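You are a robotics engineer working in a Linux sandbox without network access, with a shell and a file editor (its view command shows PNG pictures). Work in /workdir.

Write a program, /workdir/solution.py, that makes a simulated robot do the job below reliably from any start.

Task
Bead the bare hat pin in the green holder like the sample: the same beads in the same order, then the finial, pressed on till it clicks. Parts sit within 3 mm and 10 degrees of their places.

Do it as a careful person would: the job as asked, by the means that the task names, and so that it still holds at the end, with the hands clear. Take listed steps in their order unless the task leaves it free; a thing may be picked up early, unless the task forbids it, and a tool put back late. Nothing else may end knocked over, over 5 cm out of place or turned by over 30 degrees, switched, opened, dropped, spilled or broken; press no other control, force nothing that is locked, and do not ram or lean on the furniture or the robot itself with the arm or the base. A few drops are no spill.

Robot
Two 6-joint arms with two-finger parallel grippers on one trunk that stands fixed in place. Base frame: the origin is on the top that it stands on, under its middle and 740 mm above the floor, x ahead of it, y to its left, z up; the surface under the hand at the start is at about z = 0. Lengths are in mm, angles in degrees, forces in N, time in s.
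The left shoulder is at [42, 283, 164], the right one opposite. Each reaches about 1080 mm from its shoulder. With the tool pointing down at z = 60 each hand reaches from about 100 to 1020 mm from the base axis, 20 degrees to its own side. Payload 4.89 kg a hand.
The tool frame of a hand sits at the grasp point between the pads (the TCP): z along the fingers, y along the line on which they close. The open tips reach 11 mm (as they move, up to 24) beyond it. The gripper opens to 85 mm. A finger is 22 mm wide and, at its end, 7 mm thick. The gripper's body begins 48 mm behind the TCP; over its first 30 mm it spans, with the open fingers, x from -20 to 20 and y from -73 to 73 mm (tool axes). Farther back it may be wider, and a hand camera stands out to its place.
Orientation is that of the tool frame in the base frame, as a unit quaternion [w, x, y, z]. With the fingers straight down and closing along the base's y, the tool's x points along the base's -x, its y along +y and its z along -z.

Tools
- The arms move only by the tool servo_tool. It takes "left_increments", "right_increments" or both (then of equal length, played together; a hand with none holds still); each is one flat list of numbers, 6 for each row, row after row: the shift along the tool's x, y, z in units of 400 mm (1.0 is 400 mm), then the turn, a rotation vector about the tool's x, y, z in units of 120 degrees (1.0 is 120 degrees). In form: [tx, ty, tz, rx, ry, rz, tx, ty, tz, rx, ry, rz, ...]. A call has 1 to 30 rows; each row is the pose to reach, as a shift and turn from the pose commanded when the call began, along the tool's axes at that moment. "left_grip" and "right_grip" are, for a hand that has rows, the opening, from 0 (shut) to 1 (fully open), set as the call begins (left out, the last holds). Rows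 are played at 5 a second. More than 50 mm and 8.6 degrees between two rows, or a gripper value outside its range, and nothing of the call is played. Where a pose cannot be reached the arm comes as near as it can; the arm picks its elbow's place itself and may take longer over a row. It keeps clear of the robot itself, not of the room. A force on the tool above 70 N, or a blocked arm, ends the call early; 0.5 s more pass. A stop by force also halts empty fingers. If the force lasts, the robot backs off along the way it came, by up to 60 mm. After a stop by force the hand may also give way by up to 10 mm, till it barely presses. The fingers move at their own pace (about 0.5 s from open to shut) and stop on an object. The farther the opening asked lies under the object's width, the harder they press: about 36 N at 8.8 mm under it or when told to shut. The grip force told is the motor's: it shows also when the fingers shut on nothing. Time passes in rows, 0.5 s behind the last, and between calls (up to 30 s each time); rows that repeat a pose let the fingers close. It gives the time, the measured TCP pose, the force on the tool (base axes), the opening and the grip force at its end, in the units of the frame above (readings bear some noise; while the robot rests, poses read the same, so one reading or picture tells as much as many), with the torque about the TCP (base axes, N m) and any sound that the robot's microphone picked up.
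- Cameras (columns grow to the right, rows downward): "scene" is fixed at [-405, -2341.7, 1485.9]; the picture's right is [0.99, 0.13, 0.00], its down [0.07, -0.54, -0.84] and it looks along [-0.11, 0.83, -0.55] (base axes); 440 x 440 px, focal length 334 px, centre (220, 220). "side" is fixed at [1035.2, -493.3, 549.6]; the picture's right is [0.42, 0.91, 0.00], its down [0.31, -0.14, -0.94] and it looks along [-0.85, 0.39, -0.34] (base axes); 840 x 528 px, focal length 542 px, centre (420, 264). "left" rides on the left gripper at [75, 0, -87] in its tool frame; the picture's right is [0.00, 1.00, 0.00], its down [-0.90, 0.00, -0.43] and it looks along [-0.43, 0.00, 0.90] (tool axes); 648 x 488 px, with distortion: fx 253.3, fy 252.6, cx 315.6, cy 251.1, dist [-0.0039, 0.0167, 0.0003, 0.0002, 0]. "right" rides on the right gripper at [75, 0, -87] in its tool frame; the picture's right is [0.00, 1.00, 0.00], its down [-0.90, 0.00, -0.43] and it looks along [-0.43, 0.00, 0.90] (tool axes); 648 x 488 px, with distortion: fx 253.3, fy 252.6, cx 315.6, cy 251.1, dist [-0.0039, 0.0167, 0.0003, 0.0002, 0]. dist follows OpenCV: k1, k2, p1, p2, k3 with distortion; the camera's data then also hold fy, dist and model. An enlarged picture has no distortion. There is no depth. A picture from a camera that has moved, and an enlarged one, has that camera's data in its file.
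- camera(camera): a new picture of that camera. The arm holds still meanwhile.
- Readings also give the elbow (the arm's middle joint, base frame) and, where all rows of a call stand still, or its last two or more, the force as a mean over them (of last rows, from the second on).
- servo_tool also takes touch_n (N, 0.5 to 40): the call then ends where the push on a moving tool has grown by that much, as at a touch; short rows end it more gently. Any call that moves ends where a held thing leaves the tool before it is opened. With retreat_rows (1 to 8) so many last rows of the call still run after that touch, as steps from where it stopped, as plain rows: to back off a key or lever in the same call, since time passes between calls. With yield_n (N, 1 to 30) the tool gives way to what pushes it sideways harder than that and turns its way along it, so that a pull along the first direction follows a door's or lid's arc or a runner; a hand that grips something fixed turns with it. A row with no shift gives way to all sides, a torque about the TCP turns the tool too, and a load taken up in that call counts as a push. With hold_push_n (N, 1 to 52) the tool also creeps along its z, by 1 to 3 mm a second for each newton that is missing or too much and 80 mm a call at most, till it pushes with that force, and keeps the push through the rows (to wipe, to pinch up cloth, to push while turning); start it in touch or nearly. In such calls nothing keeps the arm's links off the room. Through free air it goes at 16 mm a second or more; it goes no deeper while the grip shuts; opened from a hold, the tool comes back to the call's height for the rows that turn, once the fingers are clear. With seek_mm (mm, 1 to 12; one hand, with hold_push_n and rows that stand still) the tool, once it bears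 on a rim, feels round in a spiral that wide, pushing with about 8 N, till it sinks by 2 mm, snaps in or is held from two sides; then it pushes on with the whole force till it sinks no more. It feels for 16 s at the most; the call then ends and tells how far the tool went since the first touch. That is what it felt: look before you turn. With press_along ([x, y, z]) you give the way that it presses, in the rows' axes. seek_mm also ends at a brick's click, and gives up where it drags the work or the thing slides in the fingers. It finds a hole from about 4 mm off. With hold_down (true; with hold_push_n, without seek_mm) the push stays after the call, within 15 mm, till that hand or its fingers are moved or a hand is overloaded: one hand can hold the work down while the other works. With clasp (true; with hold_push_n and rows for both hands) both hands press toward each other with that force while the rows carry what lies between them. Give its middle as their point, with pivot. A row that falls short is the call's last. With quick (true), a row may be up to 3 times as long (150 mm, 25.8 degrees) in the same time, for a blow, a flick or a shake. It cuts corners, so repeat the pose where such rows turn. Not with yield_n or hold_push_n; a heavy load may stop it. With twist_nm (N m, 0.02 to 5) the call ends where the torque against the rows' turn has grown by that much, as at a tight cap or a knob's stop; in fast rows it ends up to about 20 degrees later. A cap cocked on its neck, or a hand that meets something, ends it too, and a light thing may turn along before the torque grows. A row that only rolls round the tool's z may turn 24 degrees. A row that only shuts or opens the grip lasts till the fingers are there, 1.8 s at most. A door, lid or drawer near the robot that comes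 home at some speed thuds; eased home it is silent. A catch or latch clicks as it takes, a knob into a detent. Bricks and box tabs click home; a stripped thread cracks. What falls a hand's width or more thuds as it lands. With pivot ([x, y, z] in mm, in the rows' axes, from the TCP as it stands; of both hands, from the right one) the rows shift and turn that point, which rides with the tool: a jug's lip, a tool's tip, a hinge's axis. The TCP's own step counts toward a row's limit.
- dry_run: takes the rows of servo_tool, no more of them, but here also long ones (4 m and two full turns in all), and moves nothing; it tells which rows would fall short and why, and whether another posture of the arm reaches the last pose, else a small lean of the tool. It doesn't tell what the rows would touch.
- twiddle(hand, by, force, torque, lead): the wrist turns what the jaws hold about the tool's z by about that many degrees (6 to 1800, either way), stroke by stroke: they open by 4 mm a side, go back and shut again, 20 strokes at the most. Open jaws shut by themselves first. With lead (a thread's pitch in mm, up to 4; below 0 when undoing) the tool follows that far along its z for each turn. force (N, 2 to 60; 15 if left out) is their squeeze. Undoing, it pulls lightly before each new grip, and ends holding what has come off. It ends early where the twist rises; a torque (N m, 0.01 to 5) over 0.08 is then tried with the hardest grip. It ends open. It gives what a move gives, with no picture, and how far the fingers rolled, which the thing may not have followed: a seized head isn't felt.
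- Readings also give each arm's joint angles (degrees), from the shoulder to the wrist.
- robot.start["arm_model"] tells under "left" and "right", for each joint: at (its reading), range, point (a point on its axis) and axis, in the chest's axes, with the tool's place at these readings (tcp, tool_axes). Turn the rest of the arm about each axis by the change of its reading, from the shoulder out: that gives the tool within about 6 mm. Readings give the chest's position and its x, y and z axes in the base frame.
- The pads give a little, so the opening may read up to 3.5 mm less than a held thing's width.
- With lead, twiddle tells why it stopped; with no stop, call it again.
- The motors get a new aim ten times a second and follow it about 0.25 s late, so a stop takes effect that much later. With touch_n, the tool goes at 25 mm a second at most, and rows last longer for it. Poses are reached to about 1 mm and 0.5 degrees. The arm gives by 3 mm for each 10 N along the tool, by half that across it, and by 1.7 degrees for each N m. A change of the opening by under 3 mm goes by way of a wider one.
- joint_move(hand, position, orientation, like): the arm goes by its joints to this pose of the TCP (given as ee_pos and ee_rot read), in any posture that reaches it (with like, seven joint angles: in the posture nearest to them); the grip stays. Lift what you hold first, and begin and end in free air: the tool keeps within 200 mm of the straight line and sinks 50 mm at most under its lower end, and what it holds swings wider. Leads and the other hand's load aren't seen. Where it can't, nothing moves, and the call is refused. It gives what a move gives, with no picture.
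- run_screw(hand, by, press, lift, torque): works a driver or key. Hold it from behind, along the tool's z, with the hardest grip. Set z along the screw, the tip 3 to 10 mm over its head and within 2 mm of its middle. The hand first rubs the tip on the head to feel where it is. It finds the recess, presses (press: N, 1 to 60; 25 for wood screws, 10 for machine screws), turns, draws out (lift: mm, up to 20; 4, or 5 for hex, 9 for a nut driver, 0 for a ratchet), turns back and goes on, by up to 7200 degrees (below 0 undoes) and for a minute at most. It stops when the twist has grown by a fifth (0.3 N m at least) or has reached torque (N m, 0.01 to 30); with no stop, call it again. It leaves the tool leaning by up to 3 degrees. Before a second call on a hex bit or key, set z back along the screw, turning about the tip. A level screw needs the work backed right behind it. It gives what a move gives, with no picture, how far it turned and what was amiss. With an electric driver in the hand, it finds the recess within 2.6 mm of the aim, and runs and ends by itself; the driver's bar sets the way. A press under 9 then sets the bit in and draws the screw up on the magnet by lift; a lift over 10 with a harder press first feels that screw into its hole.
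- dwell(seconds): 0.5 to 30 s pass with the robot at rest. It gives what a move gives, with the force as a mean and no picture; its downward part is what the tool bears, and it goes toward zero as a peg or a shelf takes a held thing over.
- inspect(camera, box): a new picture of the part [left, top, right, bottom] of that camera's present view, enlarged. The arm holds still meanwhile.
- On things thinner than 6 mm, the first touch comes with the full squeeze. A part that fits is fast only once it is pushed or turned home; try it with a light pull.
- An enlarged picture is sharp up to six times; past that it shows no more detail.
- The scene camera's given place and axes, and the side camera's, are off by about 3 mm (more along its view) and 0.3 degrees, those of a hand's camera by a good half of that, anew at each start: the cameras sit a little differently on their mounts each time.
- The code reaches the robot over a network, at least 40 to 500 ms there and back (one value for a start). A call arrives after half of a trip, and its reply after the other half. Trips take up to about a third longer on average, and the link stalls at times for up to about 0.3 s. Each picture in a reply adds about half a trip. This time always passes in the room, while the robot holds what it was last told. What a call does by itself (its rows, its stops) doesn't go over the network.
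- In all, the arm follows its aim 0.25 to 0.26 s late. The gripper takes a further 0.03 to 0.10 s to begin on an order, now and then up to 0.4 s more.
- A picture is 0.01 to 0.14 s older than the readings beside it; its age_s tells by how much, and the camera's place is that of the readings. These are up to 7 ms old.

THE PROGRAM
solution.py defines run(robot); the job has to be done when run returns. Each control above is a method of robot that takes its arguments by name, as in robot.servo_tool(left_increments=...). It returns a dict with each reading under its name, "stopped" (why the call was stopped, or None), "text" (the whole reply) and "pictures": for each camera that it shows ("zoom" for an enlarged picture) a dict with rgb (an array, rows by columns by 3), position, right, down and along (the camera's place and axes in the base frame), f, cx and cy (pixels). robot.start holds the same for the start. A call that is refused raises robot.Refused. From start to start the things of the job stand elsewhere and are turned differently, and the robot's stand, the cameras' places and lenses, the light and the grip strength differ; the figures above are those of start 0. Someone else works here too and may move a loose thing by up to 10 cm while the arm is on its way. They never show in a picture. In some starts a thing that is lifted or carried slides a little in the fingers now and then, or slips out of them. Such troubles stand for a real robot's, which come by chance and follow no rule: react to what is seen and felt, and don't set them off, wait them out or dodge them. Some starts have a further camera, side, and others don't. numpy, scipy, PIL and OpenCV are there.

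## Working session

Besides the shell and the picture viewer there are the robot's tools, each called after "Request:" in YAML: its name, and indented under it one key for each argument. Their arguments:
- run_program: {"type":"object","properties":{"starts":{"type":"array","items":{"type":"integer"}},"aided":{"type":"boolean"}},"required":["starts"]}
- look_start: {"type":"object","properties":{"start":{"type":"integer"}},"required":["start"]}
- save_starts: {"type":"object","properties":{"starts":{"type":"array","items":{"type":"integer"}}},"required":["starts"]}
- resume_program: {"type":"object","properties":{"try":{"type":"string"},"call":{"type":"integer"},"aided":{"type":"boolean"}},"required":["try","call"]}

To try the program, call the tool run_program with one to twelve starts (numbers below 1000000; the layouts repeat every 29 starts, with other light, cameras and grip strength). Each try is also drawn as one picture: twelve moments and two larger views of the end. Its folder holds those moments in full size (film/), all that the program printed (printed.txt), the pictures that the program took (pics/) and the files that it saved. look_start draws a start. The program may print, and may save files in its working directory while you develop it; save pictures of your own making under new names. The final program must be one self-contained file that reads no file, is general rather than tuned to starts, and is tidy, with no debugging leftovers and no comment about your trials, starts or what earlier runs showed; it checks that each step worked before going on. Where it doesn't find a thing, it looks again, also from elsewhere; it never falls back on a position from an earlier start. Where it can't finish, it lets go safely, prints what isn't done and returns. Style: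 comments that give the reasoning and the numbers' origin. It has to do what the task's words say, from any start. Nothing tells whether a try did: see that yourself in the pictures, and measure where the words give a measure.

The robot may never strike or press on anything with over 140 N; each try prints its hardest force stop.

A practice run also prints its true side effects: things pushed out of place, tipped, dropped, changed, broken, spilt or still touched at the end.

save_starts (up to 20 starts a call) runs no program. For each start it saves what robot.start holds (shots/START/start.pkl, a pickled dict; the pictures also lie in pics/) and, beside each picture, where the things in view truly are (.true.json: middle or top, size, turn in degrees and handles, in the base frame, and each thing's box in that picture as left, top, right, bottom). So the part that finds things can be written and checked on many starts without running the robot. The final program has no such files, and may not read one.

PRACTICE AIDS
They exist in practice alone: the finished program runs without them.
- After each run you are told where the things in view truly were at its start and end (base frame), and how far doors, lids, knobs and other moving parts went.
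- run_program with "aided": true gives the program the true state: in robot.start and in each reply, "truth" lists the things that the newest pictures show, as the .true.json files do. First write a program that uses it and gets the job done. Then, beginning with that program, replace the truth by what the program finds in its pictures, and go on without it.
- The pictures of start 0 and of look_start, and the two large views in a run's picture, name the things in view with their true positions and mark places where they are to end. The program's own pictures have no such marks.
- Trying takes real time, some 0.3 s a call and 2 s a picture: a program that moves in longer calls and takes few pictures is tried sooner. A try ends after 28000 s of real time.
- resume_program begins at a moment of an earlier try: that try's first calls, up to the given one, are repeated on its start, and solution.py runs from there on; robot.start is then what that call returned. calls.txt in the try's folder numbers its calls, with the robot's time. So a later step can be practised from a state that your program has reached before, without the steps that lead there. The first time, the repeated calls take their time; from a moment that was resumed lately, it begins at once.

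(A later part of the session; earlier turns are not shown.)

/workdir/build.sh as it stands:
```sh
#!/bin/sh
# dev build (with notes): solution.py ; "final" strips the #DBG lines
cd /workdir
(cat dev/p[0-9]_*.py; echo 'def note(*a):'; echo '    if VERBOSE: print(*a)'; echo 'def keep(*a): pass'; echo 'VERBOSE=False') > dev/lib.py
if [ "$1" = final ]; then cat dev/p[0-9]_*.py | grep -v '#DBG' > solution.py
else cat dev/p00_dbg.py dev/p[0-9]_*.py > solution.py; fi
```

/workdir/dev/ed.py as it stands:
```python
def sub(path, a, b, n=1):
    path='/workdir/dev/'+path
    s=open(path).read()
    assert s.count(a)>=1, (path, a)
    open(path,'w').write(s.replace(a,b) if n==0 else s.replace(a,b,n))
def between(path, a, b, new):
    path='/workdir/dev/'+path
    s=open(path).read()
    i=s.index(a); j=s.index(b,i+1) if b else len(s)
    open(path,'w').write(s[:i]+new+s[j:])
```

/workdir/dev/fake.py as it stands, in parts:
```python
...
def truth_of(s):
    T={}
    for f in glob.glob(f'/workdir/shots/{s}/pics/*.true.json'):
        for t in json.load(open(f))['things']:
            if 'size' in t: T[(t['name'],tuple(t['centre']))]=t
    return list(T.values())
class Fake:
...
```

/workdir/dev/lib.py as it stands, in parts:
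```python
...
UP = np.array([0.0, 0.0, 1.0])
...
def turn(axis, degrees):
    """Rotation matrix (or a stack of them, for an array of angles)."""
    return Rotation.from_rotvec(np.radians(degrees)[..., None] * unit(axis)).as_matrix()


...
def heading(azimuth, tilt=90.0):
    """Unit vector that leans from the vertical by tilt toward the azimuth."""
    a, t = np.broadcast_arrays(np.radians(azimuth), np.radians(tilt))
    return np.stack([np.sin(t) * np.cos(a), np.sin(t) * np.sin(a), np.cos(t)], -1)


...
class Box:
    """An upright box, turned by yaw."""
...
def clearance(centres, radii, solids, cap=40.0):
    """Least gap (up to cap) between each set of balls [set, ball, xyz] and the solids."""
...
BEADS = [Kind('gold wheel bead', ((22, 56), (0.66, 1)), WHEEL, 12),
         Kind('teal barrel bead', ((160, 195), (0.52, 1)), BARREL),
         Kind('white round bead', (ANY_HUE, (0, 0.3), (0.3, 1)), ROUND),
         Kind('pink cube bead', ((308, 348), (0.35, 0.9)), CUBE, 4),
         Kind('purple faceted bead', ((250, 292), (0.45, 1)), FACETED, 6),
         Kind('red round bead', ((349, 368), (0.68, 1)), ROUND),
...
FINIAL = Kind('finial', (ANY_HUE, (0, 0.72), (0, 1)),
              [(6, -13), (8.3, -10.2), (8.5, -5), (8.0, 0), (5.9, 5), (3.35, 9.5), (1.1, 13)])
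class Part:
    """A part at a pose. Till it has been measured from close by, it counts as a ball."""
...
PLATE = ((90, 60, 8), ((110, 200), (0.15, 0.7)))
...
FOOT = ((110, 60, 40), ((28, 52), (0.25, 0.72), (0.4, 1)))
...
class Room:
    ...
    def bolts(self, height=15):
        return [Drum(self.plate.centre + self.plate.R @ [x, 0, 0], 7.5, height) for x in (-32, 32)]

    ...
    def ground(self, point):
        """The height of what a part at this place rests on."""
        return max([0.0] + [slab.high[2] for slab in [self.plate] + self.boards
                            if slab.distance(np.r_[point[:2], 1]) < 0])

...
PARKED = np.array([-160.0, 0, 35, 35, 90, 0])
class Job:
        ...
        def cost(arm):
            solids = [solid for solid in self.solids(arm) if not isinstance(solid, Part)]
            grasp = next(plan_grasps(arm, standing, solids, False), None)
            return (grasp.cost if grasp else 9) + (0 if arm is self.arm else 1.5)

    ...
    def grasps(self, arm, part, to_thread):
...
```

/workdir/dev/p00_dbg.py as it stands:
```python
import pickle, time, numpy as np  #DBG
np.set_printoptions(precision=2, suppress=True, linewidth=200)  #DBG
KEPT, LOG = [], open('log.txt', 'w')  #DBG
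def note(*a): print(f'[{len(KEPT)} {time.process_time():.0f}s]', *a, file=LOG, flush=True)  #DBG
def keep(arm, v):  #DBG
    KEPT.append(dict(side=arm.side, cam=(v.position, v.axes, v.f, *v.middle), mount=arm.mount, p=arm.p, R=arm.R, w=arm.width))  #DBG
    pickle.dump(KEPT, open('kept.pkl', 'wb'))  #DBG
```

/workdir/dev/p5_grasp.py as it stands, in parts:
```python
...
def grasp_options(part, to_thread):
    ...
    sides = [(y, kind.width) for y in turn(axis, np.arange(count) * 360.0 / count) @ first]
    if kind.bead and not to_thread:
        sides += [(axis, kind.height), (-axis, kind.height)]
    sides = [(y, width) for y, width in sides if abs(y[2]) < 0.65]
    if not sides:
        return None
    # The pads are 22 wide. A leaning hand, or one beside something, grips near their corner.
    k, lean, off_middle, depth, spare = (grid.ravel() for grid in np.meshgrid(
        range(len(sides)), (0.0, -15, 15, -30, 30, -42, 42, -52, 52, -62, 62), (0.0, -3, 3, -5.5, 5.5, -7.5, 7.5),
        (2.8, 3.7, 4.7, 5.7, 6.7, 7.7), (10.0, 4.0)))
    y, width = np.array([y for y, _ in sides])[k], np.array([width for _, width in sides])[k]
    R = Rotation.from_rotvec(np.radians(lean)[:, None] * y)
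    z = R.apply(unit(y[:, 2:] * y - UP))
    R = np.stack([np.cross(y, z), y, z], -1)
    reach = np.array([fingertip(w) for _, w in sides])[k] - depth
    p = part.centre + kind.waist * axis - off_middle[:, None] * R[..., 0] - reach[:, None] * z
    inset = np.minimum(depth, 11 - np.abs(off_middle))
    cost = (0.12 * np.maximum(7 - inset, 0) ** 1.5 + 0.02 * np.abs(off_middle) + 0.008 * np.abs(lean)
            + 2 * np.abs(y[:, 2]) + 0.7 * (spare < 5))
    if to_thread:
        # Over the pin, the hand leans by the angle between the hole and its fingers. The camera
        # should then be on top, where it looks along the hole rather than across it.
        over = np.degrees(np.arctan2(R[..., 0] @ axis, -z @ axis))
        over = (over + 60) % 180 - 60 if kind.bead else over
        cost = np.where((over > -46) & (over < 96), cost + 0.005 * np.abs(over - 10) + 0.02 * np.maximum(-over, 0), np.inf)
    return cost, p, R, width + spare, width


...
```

View /tmp/m.png

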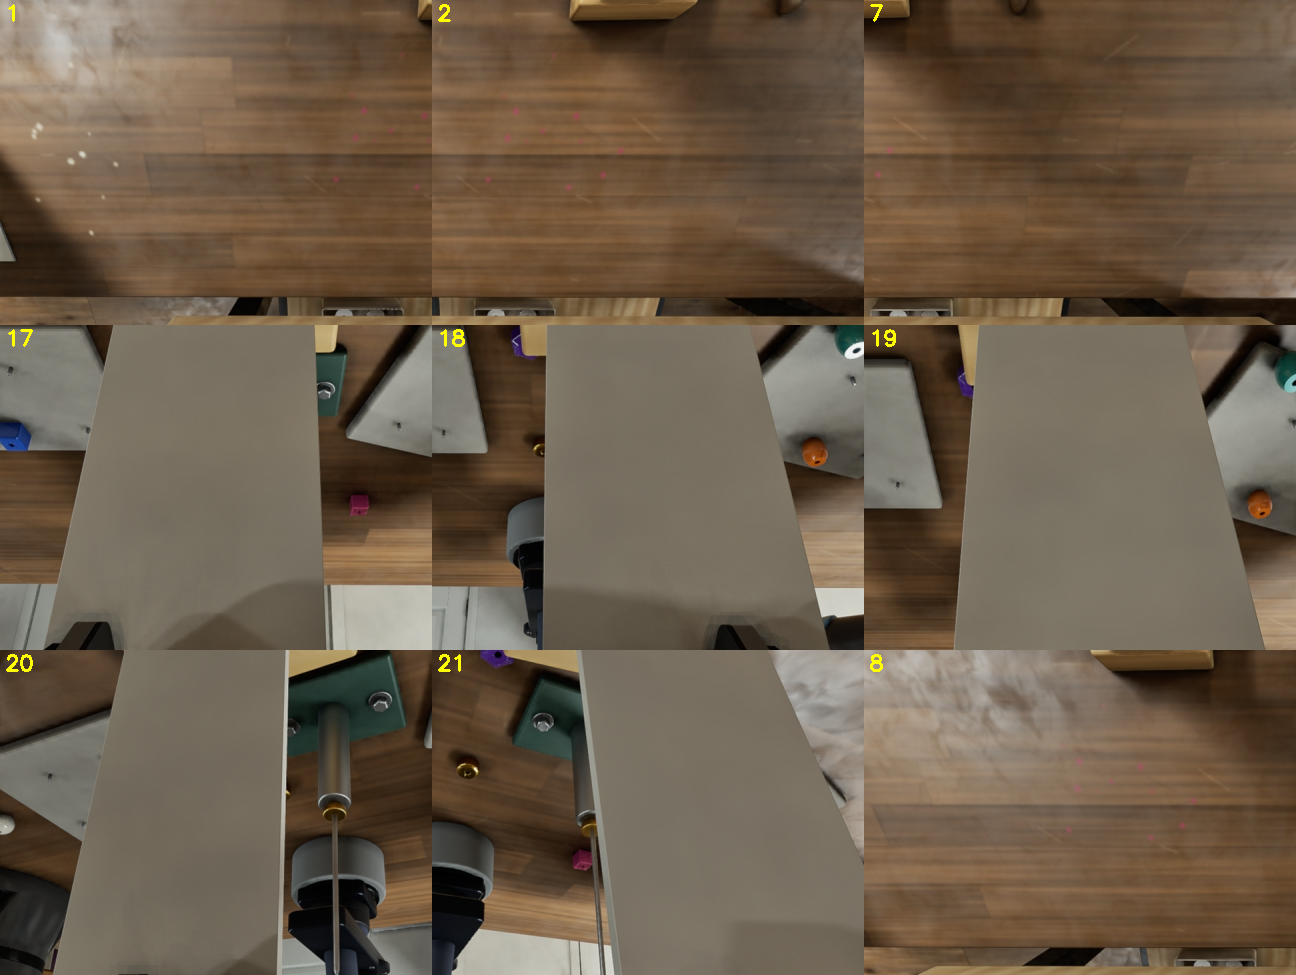

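```bash
cd /workdir/dev; cat > ev_near.py <<'EOF'
from fake import *
import time
from lib import *
s=int(sys.argv[1]); kind=(BEADS+[FINIAL])[int(sys.argv[2])]; n=int(sys.argv[3])
f=Fake(s); job=Job(f); room=job.room
T=truth_of(s)
pin=[t for t in T if t['name']=='bare hat pin'][0]; sm=[t for t in T if t['name']=='sample hat pin'][0]
room.tip=np.r_[pin['centre'][:2],187.]; room.plate=Box(np.r_[pin['centre'][:2],4],90,PLATE[0])
print(pin['centre'],sm)
room.foot=Box(np.r_[sm['centre'][:2],20],sm.get('turn',sm.get('yaw',-90)),FOOT[0])
room.stack=[BEADS[k] for k in (0,1,2,3,4,0)][:n]
for a in job.arms: a.tip=room.tip
job.arms[1].q=PARKED
for r in (22,30,38,46,54,62,75):
    row=[]
    for az in range(0,360,30):
        c=room.tip*[1,1,0]+r*heading(az); g=room.ground(c)
        part=Part(kind,c+(g+kind.height/2)*UP,turn(UP,7.),True)
        if clearance(part.centre[None,None],kind.width/2,room.bolts()+([room.plate] if not g else []))[0]<0 and not g or clearance(part.centre[None,None],kind.width/2,room.bolts(30))[0]<0: row.append('   x   '); continue
        o=''
        for arm in job.arms:
            gr=next(job.grasps(arm,part,True),None)
            o+=f'{gr.cost:3.1f}' if gr else ' . '
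            o+='/' if arm is job.arms[0] else ''
        row.append(o)
    print(r,'  '.join(row),flush=True)
EOF
OMP_NUM_THREADS=1 timeout 570 python3 ev_near.py 2 0 5
```

```text
[350.0, -60.0, 100.0] {'name': 'sample hat pin', 'centre': [510.0, -201.0, 115.0], 'size': [110.0, 60.0, 230.0], 'yaw': -67.0, 'tilt': 0, 'foot_top_z': [0.0, 230.0], 'box': [10, 178, 173, 281]}
22  . / .    . / .    . / .      x      . / .    . / .    . / .    . / .    . / .      x      . / .    . / . 
30    x      . / .      x        x        x      . / .      x      . / .      x        x        x      . / . 
38    x        x      . / .      x      . / .      x        x        x      . / .      x      . / .      x   
46  . / .    . / .    . / .      x      . / .    . / .    . / .    . / .    . / .      x      . / .    . / . 
54 1.1/1.4   . / .      x      . / .      x     1.3/1.4  2.1/1.4   . / .      x      . / .      x     1.1/1.4
62 0.9/1.2  0.9/1.2  1.4/1.7  1.7/1.9  1.8/2.1  1.0/1.2  0.9/1.2  0.9/1.2  1.5/1.7  1.7/1.9  1.8/2.1  0.9/1.2
75 0.9/1.2  0.9/1.2  0.9/1.2  0.9/1.2  1.0/1.2  0.9/1.2  0.9/1.2  0.9/1.2  0.9/1.2  0.9/1.2  0.9/1.2  0.9/1.2
```

```bash
cd /workdir/dev; python3 - <<'EOF'
from ed import *
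sub('p5_grasp.py', """(0.0, -3, 3, -5.5, 5.5, -7.5, 7.5),
        (2.8, 3.7, 4.7, 5.7, 6.7, 7.7), (10.0, 4.0)))""", """
        (0.0, -3, 3, -5.5, 5.5, -7.5, 7.5, -8.7, 8.7), (2.0, 2.8, 3.7, 4.7, 5.7, 6.7, 7.7), (10.0, 4.0)))""")
sub('p5_grasp.py', """            + 2 * np.abs(y[:, 2]) + 0.7 * (spare < 5))
""", """            + 2 * np.abs(y[:, 2]) + 0.7 * (spare < 5))
    if not kind.flats:      # a round part touches each pad at one point, which must be well on it
        cost[inset < 2.7] = np.inf
""")
EOF
../build.sh; OMP_NUM_THREADS=1 timeout 570 python3 ev_near.py 2 0 5 & OMP_NUM_THREADS=1 timeout 570 python3 ev_near.py 2 8 6 > /tmp/o2; wait; cat /tmp/o2
```

```text
[350.0, -60.0, 100.0] {'name': 'sample hat pin', 'centre': [510.0, -201.0, 115.0], 'size': [110.0, 60.0, 230.0], 'yaw': -67.0, 'tilt': 0, 'foot_top_z': [0.0, 230.0], 'box': [10, 178, 173, 281]}
22  . /3.2  3.6/3.9   . / .      x      . / .    . / .   3.1/ .    . /4.0   . / .      x      . / .    . / . 
30    x     2.2/2.5     x        x        x     2.2/2.5     x     2.5/2.6     x        x        x      . /3.0
38    x        x     2.2/2.6     x     2.3/2.5     x        x        x     2.5/2.6     x     2.7/2.7     x   
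46 2.1/2.3  2.5/2.8  1.9/2.2     x     2.1/2.3  2.7/3.1  2.2/2.4  2.7/3.1  2.1/2.2     x     2.0/2.3   . /2.8
54 1.1/1.4  2.1/2.3     x     2.6/2.9     x     1.3/1.4  2.1/1.4  2.2/2.4     x     2.6/3.0     x     1.1/1.4
62 0.9/1.2  0.9/1.2  1.4/1.7  1.7/1.9  1.8/2.1  1.0/1.2  0.9/1.2  0.9/1.2  1.5/1.7  1.7/1.9  1.8/2.1  0.9/1.2
75 0.9/1.2  0.9/1.2  0.9/1.2  0.9/1.2  1.0/1.2  0.9/1.2  0.9/1.2  0.9/1.2  0.9/1.2  0.9/1.2  0.9/1.2  0.9/1.2
[350.0, -60.0, 100.0] {'name': 'sample hat pin', 'centre': [510.0, -201.0, 115.0], 'size': [110.0, 60.0, 230.0], 'yaw': -67.0, 'tilt': 0, 'foot_top_z': [0.0, 230.0], 'box': [10, 178, 173, 281]}
22  . /2.7  2.6/2.8   . / .      x      . / .   3.3/ .   2.6/ .    . /3.5   . / .      x      . / .    . / . 
30    x     1.4/1.7  2.5/2.8     x      . / .   1.5/1.8     x     1.6/1.7   . /2.9     x      . / .   2.6/2.0
38 2.1/2.4     x     1.4/1.7     x     1.6/1.7     x     2.3/2.7     x     1.6/1.7     x     1.4/1.7     x   
46 1.5/1.7  1.9/2.2  0.9/1.3     x     1.1/1.3  2.1/2.3  1.6/1.8  2.1/2.3  1.2/1.3     x     0.9/1.3  2.6/2.2
54 0.9/1.3  1.2/1.5     x     1.9/2.2     x     1.4/1.6  1.1/1.3  1.4/1.6     x     1.9/2.3     x     1.2/1.5
62 0.2/0.5  0.2/0.5  1.2/1.5  1.2/1.5  1.3/1.5  0.2/0.5  0.2/0.5  0.2/0.5  1.4/1.6  1.3/1.5  1.3/1.6  0.2/0.5
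75 0.2/0.5  0.2/0.5  0.2/0.5  0.2/0.5  0.2/0.5  0.2/0.5  0.2/0.5  0.2/0.5  0.2/0.5  0.2/0.5  0.2/0.5  0.2/0.5
```

```bash
cd /workdir; ls; wc -l dev/p*.py; cat build.sh; cat dev/p00_dbg.py; cat dev/p0_head.py
```

```text
build.sh
dev
mont.py
pics
runs
shots
solution.py
start0
tools_truth.py
    7 dev/p00_dbg.py
   72 dev/p0_head.py
  420 dev/p1_arm.py
  191 dev/p2_vision.py
  227 dev/p3_parts.py
  173 dev/p4_room.py
  136 dev/p5_grasp.py
  493 dev/p6_job.py
 1719 total
#!/bin/sh
# dev build (with notes): solution.py ; "final" strips the #DBG lines
cd /workdir
(cat dev/p[0-9]_*.py; echo 'def note(*a):'; echo '    if VERBOSE: print(*a)'; echo 'def keep(*a): pass'; echo 'VERBOSE=False') > dev/lib.py
if [ "$1" = final ]; then cat dev/p[0-9]_*.py | grep -v '#DBG' > solution.py
else cat dev/p00_dbg.py dev/p[0-9]_*.py > solution.py; fi
import pickle, time, numpy as np  #DBG
np.set_printoptions(precision=2, suppress=True, linewidth=200)  #DBG
KEPT, LOG = [], open('log.txt', 'w')  #DBG
def note(*a): print(f'[{len(KEPT)} {time.process_time():.0f}s]', *a, file=LOG, flush=True)  #DBG
def keep(arm, v):  #DBG
    KEPT.append(dict(side=arm.side, cam=(v.position, v.axes, v.f, *v.middle), mount=arm.mount, p=arm.p, R=arm.R, w=arm.width))  #DBG
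    pickle.dump(KEPT, open('kept.pkl', 'wb'))  #DBG
"""Bead the bare hat pin like the sample, then press the finial on.

Lengths are in mm, angles in degrees, forces in N; places are in the base frame.
"""
import collections
import itertools
import math

import cv2
import numpy as np
from scipy import ndimage
from scipy.optimize import least_squares
from scipy.spatial import ConvexHull
from scipy.spatial.transform import Rotation

UP = np.array([0.0, 0.0, 1.0])
TOOL_DOWN = np.diag([-1.0, 1.0, -1.0])


class Trouble(Exception):
    """A step did not work out; the message says which."""


class Missing(Trouble):
    """A part was not found anywhere, so that trying again is of no use."""


def unit(v):
    v = np.asarray(v, float)
    return v / np.maximum(np.linalg.norm(v, axis=-1, keepdims=True), 1e-12)


def turn(axis, degrees):
    """Rotation matrix (or a stack of them, for an array of angles)."""
    return Rotation.from_rotvec(np.radians(degrees)[..., None] * unit(axis)).as_matrix()


def angle(a, b):
    return np.degrees(np.arccos(np.clip(np.sum(unit(a) * unit(b), -1), -1, 1)))


def turn_between(Ra, Rb):
    return np.degrees(Rotation.from_matrix(Ra.T @ Rb).as_rotvec())


def heading(azimuth, tilt=90.0):
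    """Unit vector that leans from the vertical by tilt toward the azimuth."""
    a, t = np.broadcast_arrays(np.radians(azimuth), np.radians(tilt))
    return np.stack([np.sin(t) * np.cos(a), np.sin(t) * np.sin(a), np.cos(t)], -1)


def upright_to(axis):
    """The least rotation that takes the vertical to this axis."""
    side = np.cross(UP, axis)
    return turn(side if np.linalg.norm(side) > 1e-6 else [1, 0, 0], angle(UP, axis))


def tool_axes(yaw, lean=0.0):
    """Fingers down, then leaned toward the yaw; a positive lean puts the camera underneath."""
    return turn(UP, yaw) @ turn([0, -1, 0], lean) @ TOOL_DOWN


def weigh_in(doubt, rows, miss, spreads):
    """One Kalman step. For an estimate with this covariance, found to miss by so much along the
    rows (give or take the spreads): its correction, and the covariance that remains."""
    gain = doubt @ rows.T @ np.linalg.inv(rows @ doubt @ rows.T + np.diag(np.square(spreads)))
    return gain @ miss, doubt - gain @ rows @ doubt


def moved_pose(centre, R, x):
    """A pose shifted by x[:3] (mm) and turned by x[3:6] (degrees), along the base's axes."""
    return centre + x[:3], Rotation.from_rotvec(np.radians(x[3:6])).as_matrix() @ R
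```

```bash
cd /workdir; cat dev/p1_arm.py
```

```text
# ---------------------------------------------------------------------------------------------
# The robot's shape and the room it moves in
# ---------------------------------------------------------------------------------------------

def fingertip(opening):
    """How far the tips reach past the TCP: they swing on 57 mm links, 11 mm open, 24 mm shut."""
    return 24.3 - 57.15 + math.sqrt(57.15 ** 2 - (opening / 2 - 5) ** 2)


def hand_balls(opening):
    """Balls (x, y, z, radius) in the tool frame that cover the hand, as measured in pictures
    of it. The fingers are true to size; the rest has about 5 mm of margin."""
    tip, y = fingertip(opening), opening / 2
    half = [(x, y + dy, tip - 0.2, 0.2) for x in (-10.8, 0, 10.8) for dy in (0.2, 6.8)]
    half += [(x, y + 3.5, tip - d, 3.5) for x in (-7.5, -2.5, 2.5, 7.5) for d in (3.5, 9, 16, 24)]
    half += [(x, y + 8.5, tip - d, 6) for x in (-4.5, 4.5) for d in (13, 22, 32)]
    half += [(x, y + dy, tip - 46, 13) for x in (-5, 5) for dy in (10, 21)]
    half += [(x, (y + 22 + 58) / 2, (tip - 46 - 72) / 2, 15) for x in (-6, 6)]
    half += [(0, 58, -74, 20), (0, 55, -92, 20), (0, 30, -72, 25), (0, 10, -72, 25), (0, 22, -95, 27)]
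    half += [(-41, 10, z, 18) for z in (-95, -115)]                      # box opposite the camera
    half += [(85, 7, -101, 23), (58, 0, -113, 15)]                       # camera and its bracket
    half = np.array(half, float)
    wrist = [(0, 0, z, 48) for z in (-135, -165, -195, -230, -260, -285)]
    return np.vstack([half, half * [1, -1, 1, 1], wrist])


class Box:
    """An upright box, turned by yaw."""

    def __init__(self, centre, yaw, size):
        self.centre, self.yaw, self.R = np.asarray(centre, float), yaw, turn(UP, yaw)
        self.half = np.asarray(size, float) / 2
        reach = np.abs(self.R) @ self.half
        self.low, self.high = self.centre - reach, self.centre + reach

    def distance(self, points):
        d = np.abs((points - self.centre) @ self.R) - self.half
        return np.linalg.norm(np.maximum(d, 0), axis=-1) + np.minimum(d.max(-1), 0)


class Rod:
    """All points within a radius of a line piece (a ball, if its ends are the same)."""

    def __init__(self, a, b, radius):
        self.a, self.along, self.radius = np.asarray(a, float), np.subtract(b, a), radius
        self.low, self.high = np.minimum(a, b) - radius, np.maximum(a, b) + radius

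    def distance(self, points):
        d = points - self.a
        t = np.clip(d @ self.along / max(self.along @ self.along, 1e-9), 0, 1)
        return np.linalg.norm(d - t[..., None] * self.along, axis=-1) - self.radius


class Drum:
    """An upright cylinder that stands on the table."""

    def __init__(self, xy, radius, height):
        self.xy, self.radius, self.height = np.asarray(xy[:2], float), radius, height
        self.low, self.high = np.r_[self.xy - radius, 0], np.r_[self.xy + radius, height]

    def distance(self, points):
        d = np.stack([np.linalg.norm(points[..., :2] - self.xy, axis=-1) - self.radius,
                      points[..., 2] - self.height], -1)
        return np.linalg.norm(np.maximum(d, 0), axis=-1) + np.minimum(d.max(-1), 0)


# The robot's own mast between the arms: foot, block, bracket and pole, measured in pictures.
MAST = [Drum((0, 0), 53, 42), Box((3, 0, 65), 0, (100, 72, 50)), Box((-18, 0, 100), 0, (198, 58, 22)),
        Rod((-11, 0, 110), (-130, 0, 800), 24), Rod((-130, 0, 800), (-100, 0, 1100), 60)]


def clearance(centres, radii, solids, cap=40.0):
    """Least gap (up to cap) between each set of balls [set, ball, xyz] and the solids."""
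    radii = np.broadcast_to(radii, centres.shape[:2]).ravel()
    points = centres.reshape(-1, 3)
    gap = np.full(len(points), cap)
    x, y, z = np.ascontiguousarray(points.T)
    pad = radii + cap
    for solid in solids:
        near = np.flatnonzero(z < solid.high[2] + pad)
        for k, v in ((1, y), (0, x)):
            near = near[(v[near] > solid.low[k] - pad[near]) & (v[near] < solid.high[k] + pad[near])]
        gap[near] = np.minimum(gap[near], solid.distance(points[near]) - radii[near])
    return gap.reshape(centres.shape[:2]).min(1)


def in_sight(eyes, point, solids, margin=10.0):
    """Whether each eye sees all that lies within the margin of a point."""
    ways = np.reshape(eyes, (-1, 3)) - point
    steps = np.minimum(np.arange(14, 400, 8.0), np.linalg.norm(ways, axis=1, keepdims=True))
    return clearance(point + steps[..., None] * unit(ways)[:, None], 0, solids, margin + 1) > margin


class Chain:
    """Closed-form kinematics of one arm, elbow up. The left arm is the right one mirrored."""

    def __init__(self, start, side):
        model = start['arm_model'][side]
        point, axis, tcp = (np.array(model[k]) for k in ('point', 'axis', 'tcp'))
        self.flip = np.array([1.0, -1.0 if side == 'left' else 1.0, 1.0])
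        self.base = (point[0] + start['chest position']) * self.flip
        self.upper = np.linalg.norm(np.cross(point[3] - point[1], axis[1]))
        self.fore = np.linalg.norm(np.cross(point[4] - point[3], axis[1]))
        self.offset = abs((point[5] - point[0]) @ axis[1])
        self.wrist = abs((point[6] - point[5]) @ axis[5])
        self.hand = abs((tcp - point[5]) @ axis[6])
        # The third joint of the model is a dummy. Stay 6 degrees inside the ranges, and 20 from
        # the wrist's singular postures at 0 and 180.
        self.limits = np.delete(np.array(model['range']), 2, 0) + [6, -6]
        self.limits[4] = (20, 160)

    def _frames(self, q):
        t, a, b, c, d, e = np.radians(q).T[..., None]
        out = np.hstack([np.cos(t), np.sin(t), 0 * t])
        across = np.cross(UP, out)
        elbow = self.base + self.upper * (np.sin(a) * out + np.cos(a) * UP)
        wrist = elbow + self.fore * (np.sin(a + b) * out + np.cos(a + b) * UP)
        n = np.cos(c - a - b) * out + np.sin(c - a - b) * UP
        z = np.cos(d) * across + np.sin(d) * np.cross(across, n)
        x = -np.cos(e) * n - np.sin(e) * np.cross(z, n)
        p = wrist + self.offset * across + self.wrist * n + self.hand * z
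        return p, np.stack([x, np.cross(z, x), z], -1), across, elbow, wrist, n

    def forward(self, q):
        p, R = self._frames(np.atleast_2d(q))[:2]
        return p * self.flip, R * np.outer(self.flip, self.flip)

    def inverse(self, p, R):
        """Joint angles for each pose, NaN where it is out of reach."""
        R = np.reshape(R, (-1, 3, 3)) * np.outer(self.flip, self.flip)
        x, z = R[..., 0], R[..., 2]
        w = np.reshape(p, (-1, 3)) * self.flip - self.hand * z - self.base
        with np.errstate(invalid='ignore', divide='ignore'):
            t = np.arctan2(w[:, 1], w[:, 0]) - np.arcsin(self.offset / np.hypot(w[:, 0], w[:, 1]))
            out = np.stack([np.cos(t), np.sin(t), 0 * t], -1)
            across = np.cross(UP, out)
            n = unit(np.cross(z, across))
            w = w - self.wrist * n
            r, h = (w * out).sum(1), w[:, 2]
            b = np.arccos((r * r + h * h - self.upper ** 2 - self.fore ** 2) / (2 * self.upper * self.fore))
            a = np.arctan2(r, h) - np.arctan2(self.fore * np.sin(b), self.upper + self.fore * np.cos(b))
            c = a + b + np.arctan2(n[:, 2], (n * out).sum(1))
            d = np.arccos(np.clip((z * across).sum(1), -1, 1))
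            e = np.arctan2(-(np.cross(z, n) * x).sum(1), -(n * x).sum(1))
            q = np.degrees(np.stack([t, a, b, c, d, e], -1))
            q[~((q >= self.limits[:, 0]) & (q <= self.limits[:, 1])).all(1)] = np.nan
        return q

    def links(self, q):
        """(from, to, radius) of the shoulder, upper arm, elbow, forearm and two wrist housings."""
        _, _, across, elbow, wrist, n = self._frames(np.atleast_2d(q))
        base, side = self.base + 0 * elbow, self.offset * across
        pieces = [(base, base + 1.15 * side, 68), (base + side, elbow + side, 56),
                  (elbow, elbow + 1.15 * side, 66), (elbow, wrist, 48),
                  (wrist - 0.15 * side, wrist + side, 48),
                  (wrist + side - 20 * n, wrist + side + self.wrist * n, 48)]
        return [(a * self.flip, b * self.flip, radius) for a, b, radius in pieces]


# ---------------------------------------------------------------------------------------------
# Pictures
# ---------------------------------------------------------------------------------------------

# The hand camera in the tool frame, from the robot's data: its place, and right, down, along.
CAMERA_AT = np.array([75.0, 0.0, -87.0])
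CAMERA_AXES = turn([0, -1, 0], 25.47) @ turn(UP, 90.0)


class View:
    """A picture and the pinhole camera that took it. Pixel centres are at whole numbers."""

    def __init__(self, position, axes, f, cx, cy, rgb=None):
        self.position, self.axes, self.f, self.rgb = position, axes, f, rgb
        self.middle, self.blobs = np.array([cx, cy], float), None

    def project(self, points):
        d = (points - self.position) @ self.axes
        return self.middle + self.f * d[..., :2] / np.maximum(d[..., 2:], 1e-3)

    def scale(self, point):
        """Pixels per mm at that point."""
        return self.f / ((point - self.position) @ self.axes[:, 2])

    def ray(self, pixels):
        d = (np.asarray(pixels, float) - self.middle) / self.f
        return unit(np.concatenate([d, np.ones_like(d[..., :1])], -1) @ self.axes.T)

    def at_height(self, pixels, z):
        d = self.ray(pixels)
        return self.position + d * (z - self.position[2]) / d[..., 2:]

    def inside(self, pixels, border=0):
        h, w = self.rgb.shape[:2]
        return ((pixels >= border) & (pixels <= (w - 1 - border, h - 1 - border))).all(-1)

    def remounted(self, x):
        """With the camera shifted by x[:3] (mm) and turned by x[3:] (degrees) in its own axes."""
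        axes = self.axes @ Rotation.from_rotvec(np.radians(x[3:6])).as_matrix() if len(x) > 3 else self.axes
        return View(self.position + self.axes @ x[:3], axes, self.f, *self.middle, self.rgb)


# ---------------------------------------------------------------------------------------------
# One arm: its readings, its moves and its camera
# ---------------------------------------------------------------------------------------------

class Arm:
    ROW_MM, ROW_DEGREES, ROWS = 40.0, 8.0, 28    # under a call's 50 mm, 8.6 degrees and 30 rows
    SCATTER = np.array([0.7] * 3 + [0.2] * 3)    # of where a move ends, in mm and degrees

    def __init__(self, robot, side):
        self.robot, self.side = robot, side
        self.chain = Chain(robot.start, side)
        self.foot = Drum(self.chain.base * self.chain.flip, 80, 110)
        self.lens = robot.start['pictures'][side]
        self.mount = np.zeros(6)      # how the camera sits, against the robot's data: see View.remounted
        self.tip = None               # where this arm's readings put the pin's tip
        self.clicked = False
        self.read(robot.start)
        self.reset_aim()

    def read(self, reply):
        side = self.side
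        w, x, y, z = reply[side + '_ee_rot']
        self.p, self.R = np.array(reply[side + '_ee_pos']), Rotation.from_quat([x, y, z, w]).as_matrix()
        self.q = np.delete(reply[side + '_joint angles'], 2)
        self.width, self.force = reply[side + '_grip_width'], np.array(reply[side + '_force'])
        self.clicked |= any(word in str(reply.get('heard')) for word in ('snap', 'click'))
        return reply

    def reset_aim(self):
        """Rows count from the commanded pose, which is not told: keep an estimate of it."""
        self.aim, self.doubt = (self.p, self.R), np.diag(self.SCATTER ** 2)

    def follow_aim(self, p, R):
        """The arm comes to rest a little off its aim, anew at each move, so chasing one reading
        would do harm: average them. An error in the aim's turn grows with the way gone."""
        carried = np.eye(6)
        carried[:3, 3:] = np.radians(np.cross(np.eye(3), p - self.aim[0])).T
        doubt = carried @ self.doubt @ carried.T + np.diag(0.03 * self.SCATTER) ** 2
        step, self.doubt = weigh_in(doubt, np.eye(6), np.r_[self.p - p, R @ turn_between(R, self.R)], self.SCATTER)
        self.aim = moved_pose(p, R, step)

    def solids(self, q):
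        """This arm in a posture, for the other one to keep clear of."""
        (p,), (R,) = self.chain.forward(q)
        return ([Rod(a[0], b[0], radius) for a, b, radius in self.chain.links(q)]
                + [self.foot, Rod(p - 280 * R[:, 2], p - 50 * R[:, 2], 60), Rod(p - 80 * R[:, 2], p - 75 * R[:, 2], 110)])

    def gaps(self, q, opening, solids, load=None, pose=None):
        """Least gap to the table, the solids and the arm's own trunk at each posture; below 0
        where they meet or the posture is NaN. load is a held ball (x, y, z, radius)."""
        q = np.atleast_2d(q)
        gap = np.full(len(q), -99.0)
        good = ~np.isnan(q).any(1)
        if not good.any():
            return gap
        p, R = self.chain.forward(q[good]) if pose is None else (pose[0][good], pose[1][good])
        balls = hand_balls(opening) if load is None else np.vstack([hand_balls(opening), load])
        hand = p[:, None] + balls[:, :3] @ R.transpose(0, 2, 1)
        links = self.chain.links(q[good])
        steps = [np.linspace(0, 1, n)[:, None] for n in (3, 9, 3, 10, 4, 4)]
        limbs = [a[:, None] + t * (b - a)[:, None] for (a, b, _), t in zip(links, steps)]
        centres = np.concatenate([hand] + limbs[1:], 1)
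        radii = np.concatenate([balls[:, 3]] + [[r] * len(t) for (_, _, r), t in zip(links[1:], steps[1:])])
        least = np.minimum(clearance(centres, radii, solids), (centres[..., 2] - radii).min(1))
        # The hand and the wrist against the arm's own foot, shoulder and upper arm.
        far = np.concatenate([hand[:, ::3], hand[:, -6:]] + limbs[4:], 1)
        far_radii = np.r_[balls[::3, 3], balls[-6:, 3], radii[-8:]]
        least = np.minimum(least, clearance(far, far_radii, [self.foot]))
        for a, b, radius in links[:2]:
            d, along = far - a[:, None], (b - a)[:, None]
            t = np.clip((d * along).sum(-1) / (along * along).sum(-1), 0, 1)
            least = np.minimum(least, (np.linalg.norm(d - t[..., None] * along, axis=-1) - far_radii).min(1) - radius)
        gap[good] = least
        return gap

    def pose_gaps(self, p, R, opening, solids, load=None):
        p, R = np.reshape(p, (-1, 3)), np.reshape(R, (-1, 3, 3))
        R = np.broadcast_to(R, (len(p), 3, 3))
        return self.gaps(self.chain.inverse(p, R), opening, solids, load, (p, R))

    def rows(self, poses):
        p0, R0 = self.aim
        rows = [np.r_[R0.T @ (p - p0) / 400, turn_between(R0, R) / 120] for p, R in poses]
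        return {self.side + '_increments': np.concatenate(rows).tolist()}

    def play(self, poses, **options):
        """Follow these poses. Returns why the arm did not get to the last one, or None."""
        for first in range(0, len(poses), self.ROWS):
            part = poses[first:first + self.ROWS]
            p, R = part[-1]
            reply = self.read(self.robot.servo_tool(**self.rows(part), **options))
            note('      play', self.side, len(part), 'miss', self.p - p, R @ turn_between(R, self.R), 'force', self.force, reply['stopped'] or '', 'SHORT' if 'short' in reply['text'] else '', reply.get('heard') or '')  #DBG
            if reply['stopped'] or np.linalg.norm(self.p - p) > 12 or np.linalg.norm(turn_between(R, self.R)) > 3:
                self.reset_aim()
                return reply['stopped'] or 'it fell short'
            if np.linalg.norm(self.force) < 2 and np.linalg.norm(p - self.aim[0]) > 0:
                self.follow_aim(p, R)
            else:       # under a load the arm gives, and without a move the reading tells nothing new
                self.aim = (p, R)
        return None

    def line(self, p, R=None, step=ROW_MM):
        p0, R0 = self.aim
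        spin = np.zeros(3) if R is None else turn_between(R0, R)
        n = max(1, math.ceil(np.linalg.norm(p - p0) / step), math.ceil(np.linalg.norm(spin) / self.ROW_DEGREES))
        return [(p0 + (p - p0) * k / n, R0 @ Rotation.from_rotvec(np.radians(spin) * k / n).as_matrix())
                for k in range(1, n + 1)]

    def move(self, p, R=None, step=ROW_MM, **options):
        """Straight to a pose; the rows that repeat it let the arm come to rest."""
        poses = self.line(p, R, step)
        return self.play(poses + poses[-1:] * 2, **options)

    def feel(self, p, force, step=4.0):
        """Straight toward a place till the push grows by this force. True if it got there."""
        (p0, R0), doubt = self.aim, self.doubt
        stopped = self.move(p, step=step, touch_n=force)
        if stopped and 'line' in stopped:       # the robot's aim stays on the line after a touch
            self.aim, self.doubt = (p0 + unit(p - p0) * (unit(p - p0) @ (self.p - p0)), R0), doubt
        return not stopped

    def grip(self, opening):
        self.play([self.aim] * 4, **{self.side + '_grip': min(opening / 85.0, 1.0)})

    def reaches(self, poses):
        """Whether the robot, which keeps its own distance from itself, would follow these poses."""
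        return 'short' not in self.robot.dry_run(**self.rows(poses))['text']

    def sweep(self, postures, fine=1.0):
        """Postures along straight joint moves through the given ones, a row apart at most."""
        out = []
        for a, b in zip(postures, postures[1:]):
            p, R = self.chain.forward(np.linspace(a, b, 13))
            step = np.linalg.norm(np.diff(p, axis=0), axis=1).max() * 12
            spin = Rotation.from_matrix(R[:-1].transpose(0, 2, 1) @ R[1:]).magnitude().max() * 12
            n = math.ceil(max(step / self.ROW_MM, np.degrees(spin) / self.ROW_DEGREES, 0.5) * fine)
            out.append(np.linspace(a, b, n + 1)[1:])
        return np.vstack(out)

    def route(self, goal, solids, load=None):
        """Postures from here to the goal posture that keep clear, or None: straight if that is
        free, else lifted at both ends, else by way of a third posture high up."""
        ends = np.array([self.q, goal])
        p, R = self.chain.forward(ends)
        opening = self.width
        at_ends = self.gaps(ends, opening, solids, load)

        def free(postures):
            if np.isnan(postures).any():
                return False
            q = self.sweep(postures, 3.0)
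            # 18 mm of room on the way, as the arm cuts corners; less only close to the ends.
            off = np.linalg.norm(self.chain.forward(q)[0][:, None] - p, axis=-1)
            need = np.minimum((np.minimum(at_ends, 18) - 1.5 + 0.2 * off).min(1), 18)
            return (self.gaps(q, opening, solids, load) >= need).all()

        def raised(k, z, back):
            start = p[k] - back * R[k][:, 2]
            rise = [start + UP * h for h in np.linspace(0, max(z - start[2], 0), 4)]
            return self.chain.inverse(rise, np.tile(R[k], (4, 1, 1)))

        if free(ends):
            return ends
        for back, z in itertools.product((0, 50), (130, 240, 310, 400)):
            way = np.vstack([ends[:1], raised(0, z, back), raised(1, z, back)[::-1], ends[1:]])
            if free(way):
                return way
        outs = []
        for k in (0, 1):
            lifts = (raised(k, z, back) for z in (400, 310, 240, 130) for back in (0, 50))
            outs.append(next((np.vstack([ends[k], way]) for way in lifts if free(np.vstack([ends[k], way]))),
                             ends[k:k + 1]))
        middle = (outs[0][-1] + outs[1][-1]) / 2
        for swing, shoulder, elbow in itertools.product((0, -25, -50, 25), (0, 20, -20), (80, 55)):
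            via = [middle[0] + swing, shoulder, elbow, shoulder + elbow, 90, middle[5]]
            way = np.vstack([outs[0], via, outs[1][::-1]])
            if free(way):
                return way
        return None

    def travel(self, p, R, solids, load=None):
        """Go to a pose by a free way. False if there is none."""
        goal = self.chain.inverse(p, R)[0]
        way = None if np.isnan(goal).any() else self.route(goal, solids, load)
        if way is None:
            return False
        poses = []
        for a, b in zip(way, way[1:]):
            if np.abs(a - b).max() > 0.01:
                poses += list(zip(*self.chain.forward(self.sweep([a, b]))))
        stopped = self.play([self.aim] + poses + [(p, R)] * 3)
        if stopped:
            raise Trouble(f'the {self.side} arm did not reach its pose ({stopped})')
        return True

    def camera_at(self, p, R):
        return View(p + R @ CAMERA_AT, R @ CAMERA_AXES, *(self.lens[k] for k in ('f', 'cx', 'cy'))).remounted(self.mount)

    def enlarge(self, box):
        """An enlarged picture (it has no distortion), with the camera's mount error taken out."""
        picture = self.robot.inspect(camera=self.side, box=[int(round(v)) for v in box])['pictures']['zoom']
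        axes = Rotation.from_matrix(np.stack([picture[k] for k in ('right', 'down', 'along')], 1)).as_matrix()
        # The picture's own data tell the tool's pose at that moment, and to more places.
        self.R = axes @ CAMERA_AXES.T
        self.p = picture['position'] - self.R @ CAMERA_AT
        view = View(np.array(picture['position']), axes, picture['f'], picture['cx'] - 0.5, picture['cy'] - 0.5,
                    np.asarray(picture['rgb'], np.uint8))
        keep(self, view)  #DBG
        return view.remounted(self.mount)

    def look(self, point, radius):
        """An enlarged picture of what lies within the radius of a point."""
        camera = self.camera_at(self.p, self.R)
        size = np.array(self.lens['rgb'].shape[1::-1], float)
        half = size / 2 * np.clip(2 * radius * camera.scale(point) / size[1], 1 / 6, 0.98)   # sharp up to 6 times
        middle = np.clip(camera.project(point), half, size - half)
        return self.enlarge(np.r_[middle - half, middle + half])
```

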